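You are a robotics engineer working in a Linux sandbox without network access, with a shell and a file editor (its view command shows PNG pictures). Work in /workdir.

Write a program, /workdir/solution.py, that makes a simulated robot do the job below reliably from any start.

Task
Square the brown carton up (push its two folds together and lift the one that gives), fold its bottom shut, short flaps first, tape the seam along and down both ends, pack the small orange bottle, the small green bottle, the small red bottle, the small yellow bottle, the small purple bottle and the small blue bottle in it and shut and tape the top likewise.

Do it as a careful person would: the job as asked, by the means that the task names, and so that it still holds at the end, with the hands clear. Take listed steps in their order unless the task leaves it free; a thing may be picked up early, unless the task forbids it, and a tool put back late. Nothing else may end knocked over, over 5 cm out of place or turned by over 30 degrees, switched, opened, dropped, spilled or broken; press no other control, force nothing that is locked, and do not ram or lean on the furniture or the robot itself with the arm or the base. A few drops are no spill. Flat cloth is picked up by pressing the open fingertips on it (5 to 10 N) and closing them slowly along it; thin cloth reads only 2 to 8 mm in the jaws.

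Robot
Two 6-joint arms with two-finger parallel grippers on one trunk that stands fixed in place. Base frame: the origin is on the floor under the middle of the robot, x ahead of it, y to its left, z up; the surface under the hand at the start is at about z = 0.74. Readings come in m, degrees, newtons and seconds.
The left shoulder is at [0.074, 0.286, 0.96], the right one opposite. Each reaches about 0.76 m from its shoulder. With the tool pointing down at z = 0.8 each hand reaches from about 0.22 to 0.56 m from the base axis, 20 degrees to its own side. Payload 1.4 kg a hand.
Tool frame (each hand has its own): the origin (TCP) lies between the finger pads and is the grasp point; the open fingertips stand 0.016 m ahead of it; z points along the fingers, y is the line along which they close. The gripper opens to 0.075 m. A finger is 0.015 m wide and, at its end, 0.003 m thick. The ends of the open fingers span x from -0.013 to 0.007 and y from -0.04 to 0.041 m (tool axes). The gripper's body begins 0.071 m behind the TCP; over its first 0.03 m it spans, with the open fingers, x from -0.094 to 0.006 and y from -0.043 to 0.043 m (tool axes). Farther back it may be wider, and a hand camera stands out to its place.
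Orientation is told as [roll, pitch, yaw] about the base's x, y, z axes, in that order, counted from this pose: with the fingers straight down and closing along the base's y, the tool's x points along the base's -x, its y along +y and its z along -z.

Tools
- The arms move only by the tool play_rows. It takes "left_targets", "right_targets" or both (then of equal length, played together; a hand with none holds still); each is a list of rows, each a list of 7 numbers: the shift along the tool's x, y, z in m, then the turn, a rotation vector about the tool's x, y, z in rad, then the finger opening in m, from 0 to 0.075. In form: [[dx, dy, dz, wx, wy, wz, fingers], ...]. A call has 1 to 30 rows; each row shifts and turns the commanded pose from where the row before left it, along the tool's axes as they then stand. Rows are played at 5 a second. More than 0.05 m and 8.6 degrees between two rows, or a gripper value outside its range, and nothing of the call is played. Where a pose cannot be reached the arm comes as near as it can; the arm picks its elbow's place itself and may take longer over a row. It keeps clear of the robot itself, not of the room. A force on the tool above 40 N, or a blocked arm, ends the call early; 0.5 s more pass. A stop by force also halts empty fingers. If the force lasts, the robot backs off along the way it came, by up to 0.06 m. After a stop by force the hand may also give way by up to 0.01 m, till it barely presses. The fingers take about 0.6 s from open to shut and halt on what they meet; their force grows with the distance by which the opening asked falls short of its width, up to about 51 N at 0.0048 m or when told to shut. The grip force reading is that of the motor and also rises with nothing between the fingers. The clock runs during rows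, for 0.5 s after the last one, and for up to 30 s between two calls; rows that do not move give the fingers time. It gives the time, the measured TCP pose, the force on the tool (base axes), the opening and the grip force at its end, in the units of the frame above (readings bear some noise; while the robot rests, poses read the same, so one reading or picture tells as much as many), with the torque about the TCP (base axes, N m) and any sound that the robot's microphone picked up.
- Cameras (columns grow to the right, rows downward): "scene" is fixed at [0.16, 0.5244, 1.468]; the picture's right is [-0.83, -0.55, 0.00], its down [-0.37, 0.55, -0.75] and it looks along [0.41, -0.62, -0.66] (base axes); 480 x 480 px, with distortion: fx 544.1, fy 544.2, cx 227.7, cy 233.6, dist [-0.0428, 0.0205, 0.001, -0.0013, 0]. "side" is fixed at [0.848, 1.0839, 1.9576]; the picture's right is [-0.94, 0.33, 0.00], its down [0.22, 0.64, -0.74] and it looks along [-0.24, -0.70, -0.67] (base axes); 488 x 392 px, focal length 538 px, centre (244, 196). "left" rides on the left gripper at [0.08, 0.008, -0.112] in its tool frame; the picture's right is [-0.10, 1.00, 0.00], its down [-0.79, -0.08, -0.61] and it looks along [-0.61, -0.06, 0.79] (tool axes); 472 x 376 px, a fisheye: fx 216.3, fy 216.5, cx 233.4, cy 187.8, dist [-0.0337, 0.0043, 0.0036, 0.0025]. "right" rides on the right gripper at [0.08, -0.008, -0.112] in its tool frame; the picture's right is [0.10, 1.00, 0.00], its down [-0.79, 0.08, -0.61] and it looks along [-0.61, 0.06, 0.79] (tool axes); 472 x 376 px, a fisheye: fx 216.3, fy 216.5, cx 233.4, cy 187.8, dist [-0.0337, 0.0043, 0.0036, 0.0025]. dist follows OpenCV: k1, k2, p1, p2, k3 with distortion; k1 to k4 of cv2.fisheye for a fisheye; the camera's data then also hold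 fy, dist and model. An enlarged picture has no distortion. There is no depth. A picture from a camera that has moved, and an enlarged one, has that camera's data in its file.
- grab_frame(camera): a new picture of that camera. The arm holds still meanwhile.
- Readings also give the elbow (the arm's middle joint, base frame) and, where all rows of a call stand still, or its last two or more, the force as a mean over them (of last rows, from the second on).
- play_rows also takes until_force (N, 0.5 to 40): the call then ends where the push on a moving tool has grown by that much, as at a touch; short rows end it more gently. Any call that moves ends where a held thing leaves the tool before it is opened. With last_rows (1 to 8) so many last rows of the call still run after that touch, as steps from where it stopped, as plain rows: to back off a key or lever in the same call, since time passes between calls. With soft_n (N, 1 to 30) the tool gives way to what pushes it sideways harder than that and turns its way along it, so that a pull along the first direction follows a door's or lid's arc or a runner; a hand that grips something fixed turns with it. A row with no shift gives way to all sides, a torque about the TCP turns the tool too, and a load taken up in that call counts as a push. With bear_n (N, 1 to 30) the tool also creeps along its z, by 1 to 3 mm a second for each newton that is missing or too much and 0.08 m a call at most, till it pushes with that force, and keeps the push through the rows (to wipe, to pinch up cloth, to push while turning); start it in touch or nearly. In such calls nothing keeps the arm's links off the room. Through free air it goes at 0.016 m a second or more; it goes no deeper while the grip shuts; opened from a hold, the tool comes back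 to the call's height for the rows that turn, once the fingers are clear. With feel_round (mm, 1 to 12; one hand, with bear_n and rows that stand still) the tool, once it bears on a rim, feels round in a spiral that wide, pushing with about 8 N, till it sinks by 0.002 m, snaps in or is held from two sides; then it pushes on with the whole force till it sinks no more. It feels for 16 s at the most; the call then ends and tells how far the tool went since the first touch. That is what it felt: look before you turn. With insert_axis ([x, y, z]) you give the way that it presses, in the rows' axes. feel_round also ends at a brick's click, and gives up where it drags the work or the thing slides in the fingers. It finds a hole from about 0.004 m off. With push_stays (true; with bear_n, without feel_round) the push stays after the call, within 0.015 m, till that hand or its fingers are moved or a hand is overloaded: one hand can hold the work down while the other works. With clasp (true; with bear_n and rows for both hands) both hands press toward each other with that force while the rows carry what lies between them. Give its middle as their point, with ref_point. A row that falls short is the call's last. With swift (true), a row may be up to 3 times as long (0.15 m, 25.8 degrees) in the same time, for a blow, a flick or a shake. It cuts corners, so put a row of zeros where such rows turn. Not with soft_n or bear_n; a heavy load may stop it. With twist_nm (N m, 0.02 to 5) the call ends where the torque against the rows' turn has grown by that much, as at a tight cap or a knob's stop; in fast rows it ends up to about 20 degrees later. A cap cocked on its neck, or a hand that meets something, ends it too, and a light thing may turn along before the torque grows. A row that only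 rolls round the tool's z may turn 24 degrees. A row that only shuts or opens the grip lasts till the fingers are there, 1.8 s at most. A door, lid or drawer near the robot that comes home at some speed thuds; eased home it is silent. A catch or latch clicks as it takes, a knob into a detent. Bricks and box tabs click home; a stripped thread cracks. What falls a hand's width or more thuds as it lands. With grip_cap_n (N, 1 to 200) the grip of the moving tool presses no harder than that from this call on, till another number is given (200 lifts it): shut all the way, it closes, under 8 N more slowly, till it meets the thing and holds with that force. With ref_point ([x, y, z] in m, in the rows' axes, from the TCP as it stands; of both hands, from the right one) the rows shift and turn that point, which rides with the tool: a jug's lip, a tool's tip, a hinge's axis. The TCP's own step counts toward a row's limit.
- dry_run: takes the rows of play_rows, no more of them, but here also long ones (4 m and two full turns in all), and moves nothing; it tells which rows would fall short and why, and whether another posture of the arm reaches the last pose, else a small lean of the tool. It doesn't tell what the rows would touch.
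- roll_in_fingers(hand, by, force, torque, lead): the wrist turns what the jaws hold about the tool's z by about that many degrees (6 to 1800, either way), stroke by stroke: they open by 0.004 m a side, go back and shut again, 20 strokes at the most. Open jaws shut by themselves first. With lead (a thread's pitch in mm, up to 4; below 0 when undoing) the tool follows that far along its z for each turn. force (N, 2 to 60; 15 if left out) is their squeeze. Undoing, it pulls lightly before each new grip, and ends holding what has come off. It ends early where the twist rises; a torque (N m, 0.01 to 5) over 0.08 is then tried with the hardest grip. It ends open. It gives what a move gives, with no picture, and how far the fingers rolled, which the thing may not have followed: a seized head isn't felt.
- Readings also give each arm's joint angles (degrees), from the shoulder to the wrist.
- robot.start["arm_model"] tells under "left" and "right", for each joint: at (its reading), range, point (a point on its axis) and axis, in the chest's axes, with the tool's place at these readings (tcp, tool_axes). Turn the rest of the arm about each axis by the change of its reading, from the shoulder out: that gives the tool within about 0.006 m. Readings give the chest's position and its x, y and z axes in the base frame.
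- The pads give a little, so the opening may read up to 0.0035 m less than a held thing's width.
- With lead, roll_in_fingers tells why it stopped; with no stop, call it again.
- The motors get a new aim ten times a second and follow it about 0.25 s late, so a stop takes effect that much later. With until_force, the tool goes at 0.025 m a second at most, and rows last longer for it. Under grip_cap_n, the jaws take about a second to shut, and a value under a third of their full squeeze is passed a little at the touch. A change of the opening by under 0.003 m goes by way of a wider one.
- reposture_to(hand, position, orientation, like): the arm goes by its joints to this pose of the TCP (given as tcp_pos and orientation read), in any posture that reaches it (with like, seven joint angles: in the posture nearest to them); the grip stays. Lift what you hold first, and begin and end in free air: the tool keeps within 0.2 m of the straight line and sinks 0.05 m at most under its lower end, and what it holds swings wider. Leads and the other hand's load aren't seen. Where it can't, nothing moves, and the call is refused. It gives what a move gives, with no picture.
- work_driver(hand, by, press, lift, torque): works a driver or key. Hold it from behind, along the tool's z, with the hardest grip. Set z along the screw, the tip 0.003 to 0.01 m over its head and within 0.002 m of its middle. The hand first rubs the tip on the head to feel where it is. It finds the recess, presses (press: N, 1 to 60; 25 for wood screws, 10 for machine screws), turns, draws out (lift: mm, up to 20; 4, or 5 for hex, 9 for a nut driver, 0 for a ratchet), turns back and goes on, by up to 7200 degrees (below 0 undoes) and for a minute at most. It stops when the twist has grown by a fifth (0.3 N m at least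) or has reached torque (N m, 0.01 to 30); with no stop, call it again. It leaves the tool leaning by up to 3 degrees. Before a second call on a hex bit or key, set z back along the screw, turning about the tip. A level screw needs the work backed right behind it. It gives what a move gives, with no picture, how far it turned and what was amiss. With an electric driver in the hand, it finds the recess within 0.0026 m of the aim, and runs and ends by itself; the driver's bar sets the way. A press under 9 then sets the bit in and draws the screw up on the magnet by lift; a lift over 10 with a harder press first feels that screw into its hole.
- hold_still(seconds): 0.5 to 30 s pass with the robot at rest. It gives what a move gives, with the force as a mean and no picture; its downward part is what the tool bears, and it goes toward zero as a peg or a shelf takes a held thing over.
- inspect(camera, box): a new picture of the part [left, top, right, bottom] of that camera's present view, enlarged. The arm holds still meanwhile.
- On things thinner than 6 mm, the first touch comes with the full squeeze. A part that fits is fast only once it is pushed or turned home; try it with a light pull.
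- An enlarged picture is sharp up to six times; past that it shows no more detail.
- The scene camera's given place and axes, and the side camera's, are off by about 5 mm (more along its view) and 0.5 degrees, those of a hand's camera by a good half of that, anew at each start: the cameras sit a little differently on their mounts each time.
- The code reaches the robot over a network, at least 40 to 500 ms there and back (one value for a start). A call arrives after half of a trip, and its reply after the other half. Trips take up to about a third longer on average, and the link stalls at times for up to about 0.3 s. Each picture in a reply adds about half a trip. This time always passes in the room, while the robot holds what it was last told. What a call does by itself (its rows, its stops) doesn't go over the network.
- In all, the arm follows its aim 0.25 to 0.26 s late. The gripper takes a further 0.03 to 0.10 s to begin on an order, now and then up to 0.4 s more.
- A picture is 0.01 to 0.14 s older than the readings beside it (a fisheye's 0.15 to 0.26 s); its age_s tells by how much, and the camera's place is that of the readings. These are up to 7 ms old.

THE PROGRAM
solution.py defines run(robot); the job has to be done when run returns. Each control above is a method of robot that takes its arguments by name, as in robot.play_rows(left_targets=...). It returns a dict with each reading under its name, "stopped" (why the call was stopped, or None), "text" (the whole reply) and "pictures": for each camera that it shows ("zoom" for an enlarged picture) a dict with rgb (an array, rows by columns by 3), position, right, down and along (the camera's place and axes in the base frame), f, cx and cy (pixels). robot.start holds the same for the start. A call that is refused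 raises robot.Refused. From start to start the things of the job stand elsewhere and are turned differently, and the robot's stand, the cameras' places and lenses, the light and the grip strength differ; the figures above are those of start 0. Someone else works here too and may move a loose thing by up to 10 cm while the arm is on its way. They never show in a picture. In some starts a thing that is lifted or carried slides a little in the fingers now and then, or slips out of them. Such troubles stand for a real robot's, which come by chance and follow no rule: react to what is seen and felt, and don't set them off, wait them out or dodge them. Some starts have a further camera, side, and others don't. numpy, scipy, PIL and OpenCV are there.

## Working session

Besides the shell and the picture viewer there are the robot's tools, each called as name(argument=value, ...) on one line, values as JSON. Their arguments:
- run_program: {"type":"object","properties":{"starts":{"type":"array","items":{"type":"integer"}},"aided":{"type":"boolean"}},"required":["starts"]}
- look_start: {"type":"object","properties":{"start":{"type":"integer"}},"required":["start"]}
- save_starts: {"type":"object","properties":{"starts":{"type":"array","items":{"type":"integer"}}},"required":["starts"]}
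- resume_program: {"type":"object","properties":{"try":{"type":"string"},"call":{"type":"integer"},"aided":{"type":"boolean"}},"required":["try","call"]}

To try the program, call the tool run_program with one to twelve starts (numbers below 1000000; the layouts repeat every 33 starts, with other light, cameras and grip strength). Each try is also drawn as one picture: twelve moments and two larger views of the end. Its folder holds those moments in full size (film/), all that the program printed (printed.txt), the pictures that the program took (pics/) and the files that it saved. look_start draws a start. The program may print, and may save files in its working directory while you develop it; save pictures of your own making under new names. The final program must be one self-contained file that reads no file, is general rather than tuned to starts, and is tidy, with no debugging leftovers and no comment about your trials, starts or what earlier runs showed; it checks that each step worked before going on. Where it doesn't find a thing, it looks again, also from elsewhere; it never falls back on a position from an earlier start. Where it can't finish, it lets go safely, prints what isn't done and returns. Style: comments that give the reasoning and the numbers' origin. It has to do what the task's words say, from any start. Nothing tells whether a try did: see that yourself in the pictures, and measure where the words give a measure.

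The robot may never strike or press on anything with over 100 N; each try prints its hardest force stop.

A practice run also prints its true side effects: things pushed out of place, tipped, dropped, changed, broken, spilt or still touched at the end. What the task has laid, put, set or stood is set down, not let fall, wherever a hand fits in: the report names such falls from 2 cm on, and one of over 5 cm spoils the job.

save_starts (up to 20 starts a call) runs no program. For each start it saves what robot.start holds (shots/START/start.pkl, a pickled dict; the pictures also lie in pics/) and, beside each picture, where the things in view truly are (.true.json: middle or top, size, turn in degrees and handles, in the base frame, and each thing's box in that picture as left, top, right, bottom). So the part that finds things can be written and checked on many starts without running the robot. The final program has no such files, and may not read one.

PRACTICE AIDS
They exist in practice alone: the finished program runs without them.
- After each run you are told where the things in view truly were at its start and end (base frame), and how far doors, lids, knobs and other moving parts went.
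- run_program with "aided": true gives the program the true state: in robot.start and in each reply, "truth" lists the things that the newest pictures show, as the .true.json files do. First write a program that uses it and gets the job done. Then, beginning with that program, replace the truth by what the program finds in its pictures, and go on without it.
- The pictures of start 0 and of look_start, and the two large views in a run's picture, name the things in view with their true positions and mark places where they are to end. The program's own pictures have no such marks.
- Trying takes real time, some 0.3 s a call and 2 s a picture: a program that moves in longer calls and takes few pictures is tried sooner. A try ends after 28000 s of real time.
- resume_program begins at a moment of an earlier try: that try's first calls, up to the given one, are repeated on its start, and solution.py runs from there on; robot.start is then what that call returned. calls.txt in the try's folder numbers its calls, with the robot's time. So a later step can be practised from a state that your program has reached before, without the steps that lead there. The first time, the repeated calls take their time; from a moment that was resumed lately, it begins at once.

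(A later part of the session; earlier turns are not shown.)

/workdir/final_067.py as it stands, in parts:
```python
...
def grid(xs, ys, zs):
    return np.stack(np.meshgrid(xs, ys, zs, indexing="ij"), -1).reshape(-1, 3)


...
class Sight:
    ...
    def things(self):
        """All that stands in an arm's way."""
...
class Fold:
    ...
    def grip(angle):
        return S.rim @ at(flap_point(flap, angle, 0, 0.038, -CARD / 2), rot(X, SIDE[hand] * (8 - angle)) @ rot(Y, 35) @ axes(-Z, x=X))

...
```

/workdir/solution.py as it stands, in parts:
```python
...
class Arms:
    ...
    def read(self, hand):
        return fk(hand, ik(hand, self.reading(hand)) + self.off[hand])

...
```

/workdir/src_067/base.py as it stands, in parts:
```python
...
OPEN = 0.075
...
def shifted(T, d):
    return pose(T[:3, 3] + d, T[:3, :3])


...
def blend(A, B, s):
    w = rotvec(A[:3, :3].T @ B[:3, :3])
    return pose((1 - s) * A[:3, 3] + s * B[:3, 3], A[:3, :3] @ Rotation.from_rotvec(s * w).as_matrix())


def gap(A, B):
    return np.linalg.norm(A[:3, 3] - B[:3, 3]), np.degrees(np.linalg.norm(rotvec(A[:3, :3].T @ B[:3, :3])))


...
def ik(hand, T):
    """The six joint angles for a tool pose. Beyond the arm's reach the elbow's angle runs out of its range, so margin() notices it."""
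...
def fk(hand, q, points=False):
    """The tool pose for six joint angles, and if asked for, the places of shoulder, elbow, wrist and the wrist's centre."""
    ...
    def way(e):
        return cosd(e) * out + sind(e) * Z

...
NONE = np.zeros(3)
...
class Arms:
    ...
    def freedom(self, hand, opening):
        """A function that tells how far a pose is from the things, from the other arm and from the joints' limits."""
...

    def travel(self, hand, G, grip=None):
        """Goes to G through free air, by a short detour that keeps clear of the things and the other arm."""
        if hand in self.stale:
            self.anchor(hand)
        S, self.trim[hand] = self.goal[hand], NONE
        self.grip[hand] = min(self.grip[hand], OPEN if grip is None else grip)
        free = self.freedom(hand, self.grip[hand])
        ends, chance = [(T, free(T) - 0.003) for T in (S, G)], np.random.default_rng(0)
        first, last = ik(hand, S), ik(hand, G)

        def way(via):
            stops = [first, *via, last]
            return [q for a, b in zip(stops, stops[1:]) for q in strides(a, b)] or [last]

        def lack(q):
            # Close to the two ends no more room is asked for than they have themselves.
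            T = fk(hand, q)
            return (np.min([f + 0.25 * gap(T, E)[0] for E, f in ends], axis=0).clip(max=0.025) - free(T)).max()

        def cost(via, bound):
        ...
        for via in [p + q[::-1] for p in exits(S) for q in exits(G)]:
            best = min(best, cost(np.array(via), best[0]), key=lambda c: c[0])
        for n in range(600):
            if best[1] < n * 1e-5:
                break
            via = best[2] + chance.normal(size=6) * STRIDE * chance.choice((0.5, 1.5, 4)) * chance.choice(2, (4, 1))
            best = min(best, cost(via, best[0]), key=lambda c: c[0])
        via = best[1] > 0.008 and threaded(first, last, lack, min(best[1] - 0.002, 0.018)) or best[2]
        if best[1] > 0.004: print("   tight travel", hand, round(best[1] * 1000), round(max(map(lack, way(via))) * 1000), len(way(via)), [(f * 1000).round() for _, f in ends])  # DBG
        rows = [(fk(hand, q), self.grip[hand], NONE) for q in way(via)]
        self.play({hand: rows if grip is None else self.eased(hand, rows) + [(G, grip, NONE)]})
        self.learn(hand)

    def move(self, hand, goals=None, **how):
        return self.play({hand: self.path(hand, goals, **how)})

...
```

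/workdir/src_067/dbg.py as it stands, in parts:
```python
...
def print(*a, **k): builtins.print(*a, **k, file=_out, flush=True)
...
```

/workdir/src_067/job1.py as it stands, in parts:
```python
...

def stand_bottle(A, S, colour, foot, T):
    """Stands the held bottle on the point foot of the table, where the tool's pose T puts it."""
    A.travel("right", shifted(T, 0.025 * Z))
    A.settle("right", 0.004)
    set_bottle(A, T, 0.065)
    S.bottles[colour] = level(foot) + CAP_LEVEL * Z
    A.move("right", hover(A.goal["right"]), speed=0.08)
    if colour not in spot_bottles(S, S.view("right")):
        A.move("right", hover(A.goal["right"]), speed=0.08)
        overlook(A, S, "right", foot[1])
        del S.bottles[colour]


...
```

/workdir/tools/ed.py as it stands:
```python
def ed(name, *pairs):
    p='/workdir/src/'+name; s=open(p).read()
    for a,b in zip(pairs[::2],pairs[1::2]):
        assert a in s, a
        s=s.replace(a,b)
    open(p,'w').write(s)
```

View /workdir/v/a.png

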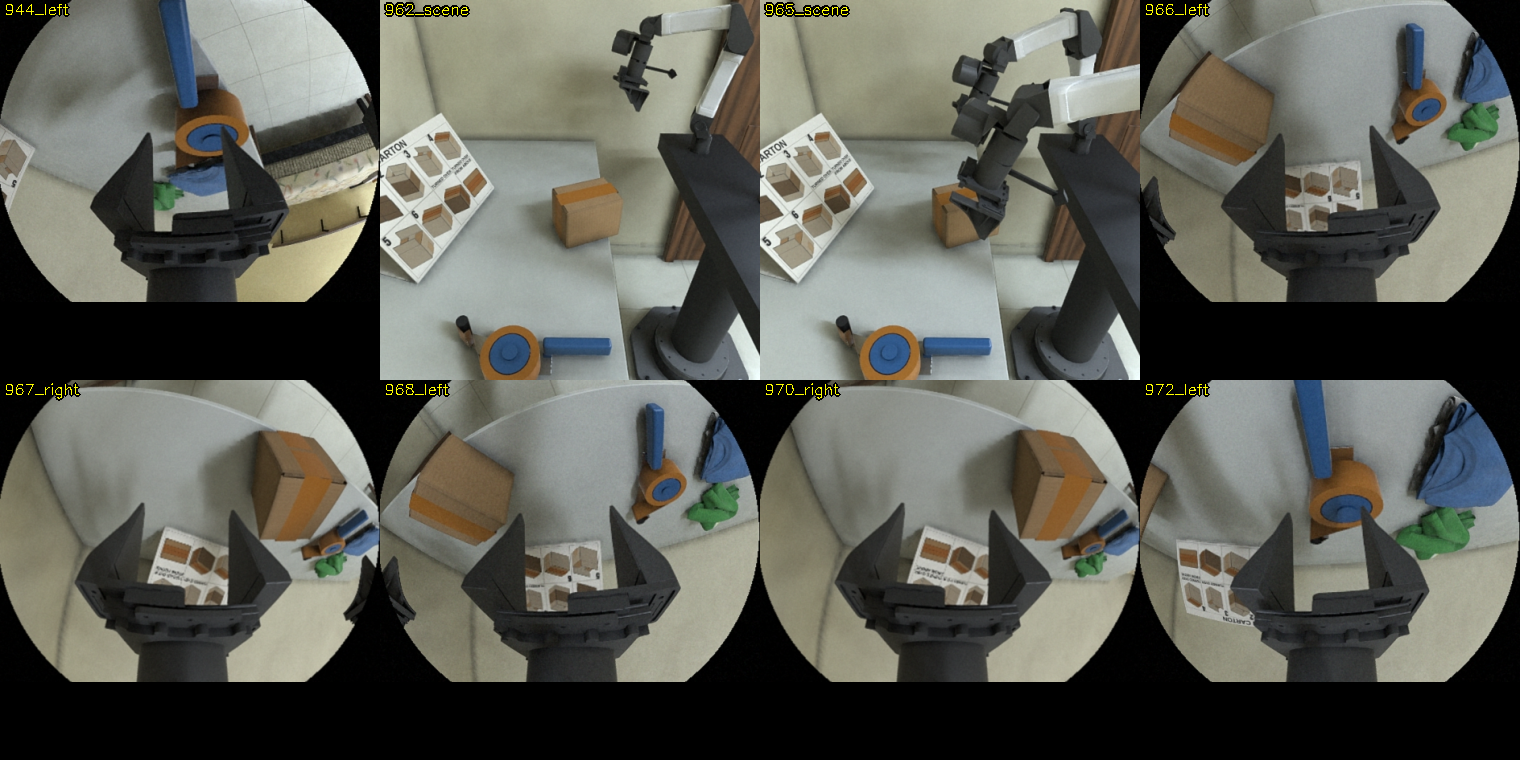

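```bash
cd /workdir/tools; python3 - <<'E'
from ed import ed
ed('base.py','''    def travel(self, hand, G, grip=None):
''','''    def want(self, hand, G):
        """A function that tells how much room a pose on the way to G lacks. Close to the two ends no more is asked for than they have."""
        free = self.freedom(hand, self.grip[hand])
        ends = [(T, free(T) - 0.003) for T in (self.goal[hand], G)]
        return lambda T: (np.min([f + 0.25 * gap(T, E)[0] for E, f in ends], axis=0).clip(max=0.025) - free(T)).max()

    def travel(self, hand, G, grip=None):
''','''        S, self.trim[hand] = self.goal[hand], NONE
        self.grip[hand] = min(self.grip[hand], OPEN if grip is None else grip)
        free = self.freedom(hand, self.grip[hand])
        ends, chance = [(T, free(T) - 0.003) for T in (S, G)], np.random.default_rng(0)
        first, last = ik(hand, S), ik(hand, G)
''','''        self.trim[hand], self.grip[hand] = NONE, min(self.grip[hand], OPEN if grip is None else grip)
        first, last, want, chance = ik(hand, self.goal[hand]), ik(hand, G), self.want(hand, G), np.random.default_rng(0)
''','''            # Close to the two ends no more room is asked for than they have themselves.
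            T = fk(hand, q)
            return (np.min([f + 0.25 * gap(T, E)[0] for E, f in ends], axis=0).clip(max=0.025) - free(T)).max()
''','''            return want(fk(hand, q))
''',''', [(f * 1000).round() for _, f in ends])  # DBG''',''')  # DBG''')
ed('job1.py','''def stand_bottle(A, S, colour, foot, T):
    """Stands the held bottle on the point foot of the table, where the tool's pose T puts it."""
    A.travel("right", shifted(T, 0.025 * Z))
''','''def carry_low(A, S, G):
    """Carries a bottle to G close over the table and round the other things. It is lifted over them only where there is no such way."""
    T, want = A.goal["right"], A.want("right", G)
    for aside in sorted(grid(*np.tile(np.linspace(-0.15, 0.15, 13), (2, 1)), 0.005), key=np.linalg.norm) if "right" not in A.stale else ():
        via = shifted(blend(T, G, 0.5), aside)
        if via[0, 3] > S.edge + 0.03 and all(want(blend(via, end, s)) < 0.004 for s in np.arange(0, 1, 0.08) for end in (T, G)):
            print("   low", aside.round(3))  # DBG
            return A.move("right", [via, G], speed=0.08)
    return A.travel("right", G)


def stand_bottle(A, S, colour, foot, T):
    """Stands the held bottle on the point foot of the table, where the tool's pose T puts it."""
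    carry_low(A, S, shifted(T, 0.025 * Z))
''')
E
./dev; (timeout 400 ./mm 5 21 | grep "mock\|Trouble\|CRASH\|tight\|low \|limit"); cp -r ../src ../src_069
```

```text
CRASH Traceback (most recent call last):
Trouble: name 'S' is not defined.
CRASH Traceback (most recent call last):
Trouble: name 'S' is not defined.
CRASH Traceback (most recent call last):
Trouble: name 'S' is not defined.
CRASH Traceback (most recent call last):
Trouble: name 'S' is not defined.
   limit left [41. 16. 66. 98. 90. 41.] 0survey end
   limit right [13. 13. 69. 97. 89. 13.] 0survey end
CRASH Traceback (most recent call last):
Trouble: name 'S' is not defined.
CRASH Traceback (most recent call last):
Trouble: name 'S' is not defined.
CRASH Traceback (most recent call last):
Trouble: name 'S' is not defined.
   limit left [41. 16. 66. 98. 90. 41.] 0survey end
   limit right [13. 13. 69. 97. 89. 13.] 0survey end
   limit left [ 42.  22.  47. 111.  90.  41.] 0survey end
   limit right [ 13.  18.  52. 109.  89.  13.] 0survey end
CRASH Traceback (most recent call last):
Trouble: name 'S' is not defined.
CRASH Traceback (most recent call last):
Trouble: name 'S' is not defined.
CRASH Traceback (most recent call last):
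Trouble: name 'S' is not defined.
   limit left [ 42.  22.  47. 111.  90.  41.] 0survey end
   limit right [ 13.  18.  52. 109.  89.  13.] 0survey end
   limit left [ 42.  35. -11. 131.  90.  41.] 0survey end
   limit right [ 13.  34.   4. 132.  89.  13.] 0survey end
CRASH Traceback (most recent call last):
Trouble: name 'S' is not defined.
CRASH Traceback (most recent call last):
Trouble: name 'S' is not defined.
CRASH Traceback (most recent call last):
Trouble: name 'S' is not defined.
   limit left [ 42.  35. -11. 131.  90.  41.] 0survey end
   limit right [ 13.  34.   4. 132.  89.  13.] 0survey end
   limit left [ 42.  33. -91. 133.  90.  41.] 0survey end
   limit right [ 13.  32. -77. 134.  89.  13.] 0survey end
CRASH Traceback (most recent call last):
Trouble: name 'S' is not defined.
CRASH Traceback (most recent call last):
Trouble: name 'S' is not defined.
CRASH Traceback (most recent call last):
Trouble: name 'S' is not defined.
   limit left [ 42.  33. -91. 133.  90.  41.] 0survey end
   limit right [ 13.  32. -77. 134.  89.  13.] 0survey end
   limit left [  42.   31. -179.  135.   90.   41.] 0survey end
   limit right [  13.   30. -165.  136.   89.   13.] 0survey end
CRASH Traceback (most recent call last):
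Trouble: name 'S' is not defined.
CRASH Traceback (most recent call last):
Trouble: name 'S' is not defined.
CRASH Traceback (most recent call last):
Trouble: name 'S' is not defined.
   limit left [  42.   31. -179.  135.   90.   41.] 0survey end
   limit right [  13.   30. -165.  136.   89.   13.] 0survey end
   limit left [  42.   29. -275.  137.   90.   41.] 0survey end
   limit right [  13.   28. -260.  138.   89.   13.] 0survey end
CRASH Traceback (most recent call last):
Trouble: name 'S' is not defined.
CRASH Traceback (most recent call last):
Trouble: name 'S' is not defined.
mock 5 ok 38 s 37 calls, cpu 1
CRASH Traceback (most recent call last):
Trouble: name 'S' is not defined.
CRASH Traceback (most recent call last):
Trouble: name 'S' is not defined.
CRASH Traceback (most recent call last):
Trouble: name 'S' is not defined.
CRASH Traceback (most recent call last):
Trouble: name 'S' is not defined.
   limit left [43. 18. 63. 99. 91. 42.] 0survey end
   limit right [25. 10. 73. 97. 89. 25.] 0survey end
CRASH Traceback (most recent call last):
Trouble: name 'S' is not defined.
CRASH Traceback (most recent call last):
Trouble: name 'S' is not defined.
CRASH Traceback (most recent call last):
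Trouble: name 'S' is not defined.
   limit left [43. 18. 63. 99. 91. 42.] 0survey end
   limit right [25. 10. 73. 97. 89. 25.] 0survey end
   limit left [ 43.  24.  43. 113.  91.  42.] 0survey end
   limit right [ 25.  15.  57. 108.  89.  25.] 0survey end
CRASH Traceback (most recent call last):
Trouble: name 'S' is not defined.
CRASH Traceback (most recent call last):
Trouble: name 'S' is not defined.
CRASH Traceback (most recent call last):
Trouble: name 'S' is not defined.
   limit left [ 43.  24.  43. 113.  91.  42.] 0survey end
   limit right [ 25.  15.  57. 108.  89.  25.] 0survey end
   limit left [ 43.  36. -22. 130.  91.  42.] 0survey end
   limit right [ 25.  27.  26. 127.  89.  25.] 0survey end
CRASH Traceback (most recent call last):
Trouble: name 'S' is not defined.
CRASH Traceback (most recent call last):
Trouble: name 'S' is not defined.
CRASH Traceback (most recent call last):
Trouble: name 'S' is not defined.
   limit left [ 43.  36. -22. 130.  91.  42.] 0survey end
   limit right [ 25.  27.  26. 127.  89.  25.] 0survey end
   limit left [  43.   34. -104.  133.   91.   42.] 0survey end
   limit right [ 25.  31. -60. 135.  89.  25.] 0survey end
CRASH Traceback (most recent call last):
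Trouble: name 'S' is not defined.
CRASH Traceback (most recent call last):
Trouble: name 'S' is not defined.
CRASH Traceback (most recent call last):
Trouble: name 'S' is not defined.
   limit left [  43.   34. -104.  133.   91.   42.] 0survey end
   limit right [ 25.  31. -60. 135.  89.  25.] 0survey end
   limit left [  43.   31. -192.  135.   91.   42.] 0survey end
   limit right [  25.   29. -148.  137.   89.   25.] 0survey end
CRASH Traceback (most recent call last):
Trouble: name 'S' is not defined.
CRASH Traceback (most recent call last):
Trouble: name 'S' is not defined.
CRASH Traceback (most recent call last):
Trouble: name 'S' is not defined.
   limit left [  43.   31. -192.  135.   91.   42.] 0survey end
   limit right [  25.   29. -148.  137.   89.   25.] 0survey end
   limit left [  43.   30. -287.  137.   91.   42.] 0survey end
   limit right [  25.   27. -244.  139.   89.   25.] 0survey end
CRASH Traceback (most recent call last):
Trouble: name 'S' is not defined.
CRASH Traceback (most recent call last):
Trouble: name 'S' is not defined.
mock 21 ok 38 s 50 calls, cpu 1
```

```bash
cd /workdir; ls; cp final_067.py solution.py; python -c "import ast;ast.parse(open('solution.py').read());print('ok')"; wc solution.py; md5sum solution.py final_067.py; ls runs | tail -15
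```

```text
__pycache__
final_062.py
final_067.py
pics
runs
shots
solution.py
src
src_053
src_056
src_058
src_059
src_060
src_062
src_065
src_066
src_067
src_069
start0
tools
v
ok
  2164  15589 110261 solution.py
c38d5611cf1f5c1f7bfaa593aac44e28  solution.py
c38d5611cf1f5c1f7bfaa593aac44e28  final_067.py
066_start2078
066_start3003
066_start3008
068_start2100
068_start2101
068_start2102
068_start2103
068_start2104
068_start2105
068_start2106
068_start2107
068_start2108
068_start2109
068_start2110
068_start2111
```

```bash
cd /workdir; grep -n -i "truth\|open(\|pickle\|debug\|\btrial\|start [0-9]\|earlier run\|imwrite\|\.save(\|TODO\|XXX" final_067.py | head -30; diff -r src src_067 | head -150
```

```text
diff -r src/base.py src_067/base.py
469,474d468
<     def want(self, hand, G):
<         """A function that tells how much room a pose on the way to G lacks. Close to the two ends no more is asked for than they have."""
<         free = self.freedom(hand, self.grip[hand])
<         ends = [(T, free(T) - 0.003) for T in (self.goal[hand], G)]
<         return lambda T: (np.min([f + 0.25 * gap(T, E)[0] for E, f in ends], axis=0).clip(max=0.025) - free(T)).max()
< 
479,480c473,477
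<         self.trim[hand], self.grip[hand] = NONE, min(self.grip[hand], OPEN if grip is None else grip)
<         first, last, want, chance = ik(hand, self.goal[hand]), ik(hand, G), self.want(hand, G), np.random.default_rng(0)
---
>         S, self.trim[hand] = self.goal[hand], NONE
>         self.grip[hand] = min(self.grip[hand], OPEN if grip is None else grip)
>         free = self.freedom(hand, self.grip[hand])
>         ends, chance = [(T, free(T) - 0.003) for T in (S, G)], np.random.default_rng(0)
>         first, last = ik(hand, S), ik(hand, G)
487c484,486
<             return want(fk(hand, q))
---
>             # Close to the two ends no more room is asked for than they have themselves.
>             T = fk(hand, q)
>             return (np.min([f + 0.25 * gap(T, E)[0] for E, f in ends], axis=0).clip(max=0.025) - free(T)).max()
510c509
<         if best[1] > 0.004: print("   tight travel", hand, round(best[1] * 1000), round(max(map(lack, way(via))) * 1000), len(way(via)))  # DBG
---
>         if best[1] > 0.004: print("   tight travel", hand, round(best[1] * 1000), round(max(map(lack, way(via))) * 1000), len(way(via)), [(f * 1000).round() for _, f in ends])  # DBG
diff -r src/job1.py src_067/job1.py
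301,311d300
< def carry_low(A, S, G):
<     """Carries a bottle to G close over the table and round the other things. It is lifted over them only where there is no such way."""
<     T, want = A.goal["right"], A.want("right", G)
<     for aside in sorted(grid(*np.tile(np.linspace(-0.15, 0.15, 13), (2, 1)), 0.005), key=np.linalg.norm) if "right" not in A.stale else ():
<         via = shifted(blend(T, G, 0.5), aside)
<         if via[0, 3] > S.edge + 0.03 and all(want(blend(via, end, s)) < 0.004 for s in np.arange(0, 1, 0.08) for end in (T, G)):
<             print("   low", aside.round(3))  # DBG
<             return A.move("right", [via, G], speed=0.08)
<     return A.travel("right", G)
< 
< 
314c303
<     carry_low(A, S, shifted(T, 0.025 * Z))
---
>     A.travel("right", shifted(T, 0.025 * Z))
```

```bash
cd /workdir; ls runs/068_start2100; ls -la --time-style=full-iso final_067.py runs/068_start2100/printed.txt; find runs/068_start2100 -name "*.py" | xargs -r md5sum; for s in $(seq 2100 2111); do echo "--- $s"; cut -c1-220 runs/068_start$s/printed.txt | head -12; done
```

```text
calls.txt
film
film.png
pics
printed.txt
solution.py
-rw-r--r-- 1 agent agent 110261 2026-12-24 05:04:11.047162790 +0000 final_067.py
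-rw-r--r-- 1 agent agent    414 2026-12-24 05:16:56.110611646 +0000 runs/068_start2100/printed.txt
c38d5611cf1f5c1f7bfaa593aac44e28  runs/068_start2100/solution.py
--- 2100
Trouble: the held thing left the tool.
Trouble: the held thing left the tool.
Trouble: the red bottle is not to be seen.
Trouble: the red bottle is not to be seen.
Trouble: the red bottle is not to be seen.
Trouble: the red bottle is not to be seen.
Trouble: the red bottle is not to be seen.
Not done: square the carton up; shut and tape the bottom; turn the carton over; pack the bottles; shut and tape the top.
--- 2101
Trouble: the held thing left the tool.
Done: the carton is packed, shut and taped.
--- 2102
Done: the carton is packed, shut and taped.
--- 2103
Done: the carton is packed, shut and taped.
--- 2104
Trouble: the held thing left the tool.
Trouble: the held thing left the tool.
Trouble: the force on the tool passed its limit at 40 N (the readings are from after the stop).
Done: the carton is packed, shut and taped.
--- 2105
Trouble: the held thing left the tool.
Trouble: the held thing left the tool.
Done: the carton is packed, shut and taped.
--- 2106
Done: the carton is packed, shut and taped.
--- 2107
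Trouble: the strip of tape is broken or too short.
Done: the carton is packed, shut and taped.
--- 2108
Done: the carton is packed, shut and taped.
--- 2109
Trouble: the held thing left the tool.
Done: the carton is packed, shut and taped.
--- 2110
Done: the carton is packed, shut and taped.
--- 2111
Done: the carton is packed, shut and taped.
```

```bash
cd /workdir; sed -n 1,45p solution.py; grep -n "^import\|^from" solution.py; grep -n "print(" solution.py | cut -c1-200; mkdir -p /tmp/alone && cp solution.py /tmp/alone/ && cd /tmp/alone && python -c "import solution; print(solution.run)"
```

```text
"""Squares a flat carton up, shuts and tapes its bottom, packs six bottles in it, and shuts and tapes its top.

The arms are soft and their readings are some millimetres off. So the program presses by commanding a pose beyond the touch, by as
much as the joints' stiffness asks for, and before each touch it fits a model of the carton, and the arm's own error, to new pictures.
Each step ends with a check. After a failed one the hands let go, the program looks how things stand, and goes on from there.

Lengths are in metres, angles in degrees and forces in newtons. Poses are 4 x 4 matrices in the base frame unless told otherwise.
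The sizes of the carton, the bottles, the tape gun and the fingers are measured from pictures.
"""
import contextlib
import itertools
import re

import cv2
import numpy as np
from scipy.optimize import linear_sum_assignment
from scipy.spatial.transform import Rotation

TABLE = 0.74
HANDS = ("left", "right")
SIDE = {"left": 1.0, "right": -1.0}
OPEN = 0.075
X, Y, Z = np.eye(3)
DOWN = np.diag([-1.0, 1.0, -1.0])


def vec(*a):
    return np.array(a, float)


def unit(v):
    v = np.asarray(v, float)
    return v / np.linalg.norm(v)


def rot(axis, deg):
    return Rotation.from_rotvec(unit(axis) * np.radians(deg)).as_matrix()


def pose(p, R=None):
    T = np.eye(4)
    T[:3, 3] = p
    if R is not None:
        T[:3, :3] = R
    return T
10:import contextlib
11:import itertools
12:import re
14:import cv2
15:import numpy as np
16:from scipy.optimize import linear_sum_assignment
17:from scipy.spatial.transform import Rotation
2096:        print("Trouble: %s." % trouble)
2164:    print("Not done: %s." % "; ".join(name for name, _ in steps) if steps else "Done: the carton is packed, shut and taped.")
<function run at 0x7f30f2694ae0>
```

```bash
cd /workdir; echo; grep -n "^def \|^class " solution.py | sed -n 50,130p
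```

```text
725:def roll_in(cam, G):
736:def first_hit(eye, P, solids):
752:def edge_points(solids):
756:def edge_offsets(cam, solids, reach):
788:def mount_error(cam, T):
805:def nudged(T, e):
810:def bottle_solid(cap):
814:def gun_solids(G):
822:class Sight:
944:def check(ok, otherwise):
949:def reach(hand, p):
953:def aimed(hand, p, lean, turn=0.0):
957:def backed(T, by):
961:def rests(eye):
974:def rest(A, *hands):
979:def peer(A, hand, p, normal):
993:def overlook(A, S, hand, y, lean=20, ahead=0.0):
1000:def lookouts(A, S, hand, ys):
1008:def flat(S):
1013:def lies_flat(S):
1017:def slotted(S, cam, x):
1026:def find_flat(A, S):
1042:def find_gun(A, S):
1050:def spot_bottles(S, cam):
1068:def spot_fallen(S, cams, colour, low, high, least=0.17):
1076:def find_bottles(A, S):
1101:def survey(A, S):
1117:def work_place(S):
1122:def pressing(hand, p):
1127:def drags(S):
1142:def dragging(hand, way):
1147:def lay_ready(A, S):
1172:def cap_grip(A, cap, leans):
1180:def hover(T):
1184:def grip_bottle(A, S, colour, foot, T):
1204:def take_bottle(A, S, colour, leans):
1228:def set_bottle(A, T, opening, slack=1.0):
1237:def stand_bottle(A, S, colour, foot, T):
1250:def busy(S):
1263:def spare(swept, p):
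1268:def free_spot(A, S, holds, turns, wide, for_good=False):
1284:def make_room(A, S):
1301:def body_grip(lean, flip, aside=0):
1306:def raise_bottle(A, S, colour, least):
1342:def sweep_flap(A, S):
1395:def raise_flap(A, S):
1404:def flap_grip(angle):
1409:def crease(square, side):
1414:def pinch(A, S, hand, grip, opening, **doubt):
1432:def pinch_raised(A, S):
1436:def pinch_other(A, S):
1442:def stand_up(A, S):
1469:def open_walls(A, S):
1497:def square_up(A, S):
1525:def gun_balls(grip):
1529:def gun_stand(S):
1535:def take_gun(A, S, grip):
1560:def put_gun(A, S, G, grip):
1575:def ready_gun(A, S):
1581:def return_gun(A, S):
1588:def facing(flap, angle):
1592:def flap_point(flap, angle, along, depth, off):
1598:class Fold:
1677:def from_left(lean):
1682:def spread(A, S, hand, flap):
1697:def fold_short(A, S):
1722:def right_fold(S):
1730:def cover(A, S, right):
1746:def straddle(S):
1753:def fold_long(A, S, right):
1774:def roll_tape(A, S, seat, offset):
1875:def taped(S, cam, xs, zs):
1881:def seam_taped(S, *cams):
1885:def tape(A, S):
1900:def is_taped(A, S):
1912:def clasp(A, S, depth, roll=0.0, squeeze=4.5):
1957:def astray(S):
1962:def arrange(A, S):
1975:def shut(A, S):
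2001:def turn_over(A, S):
2012:def next_slot(S):
```

```bash
cd /workdir; ls src
```

```text
base.py
dbg.py
devrun.py
gun.py
head.py
job1.py
job2.py
main.py
old
see.py
```

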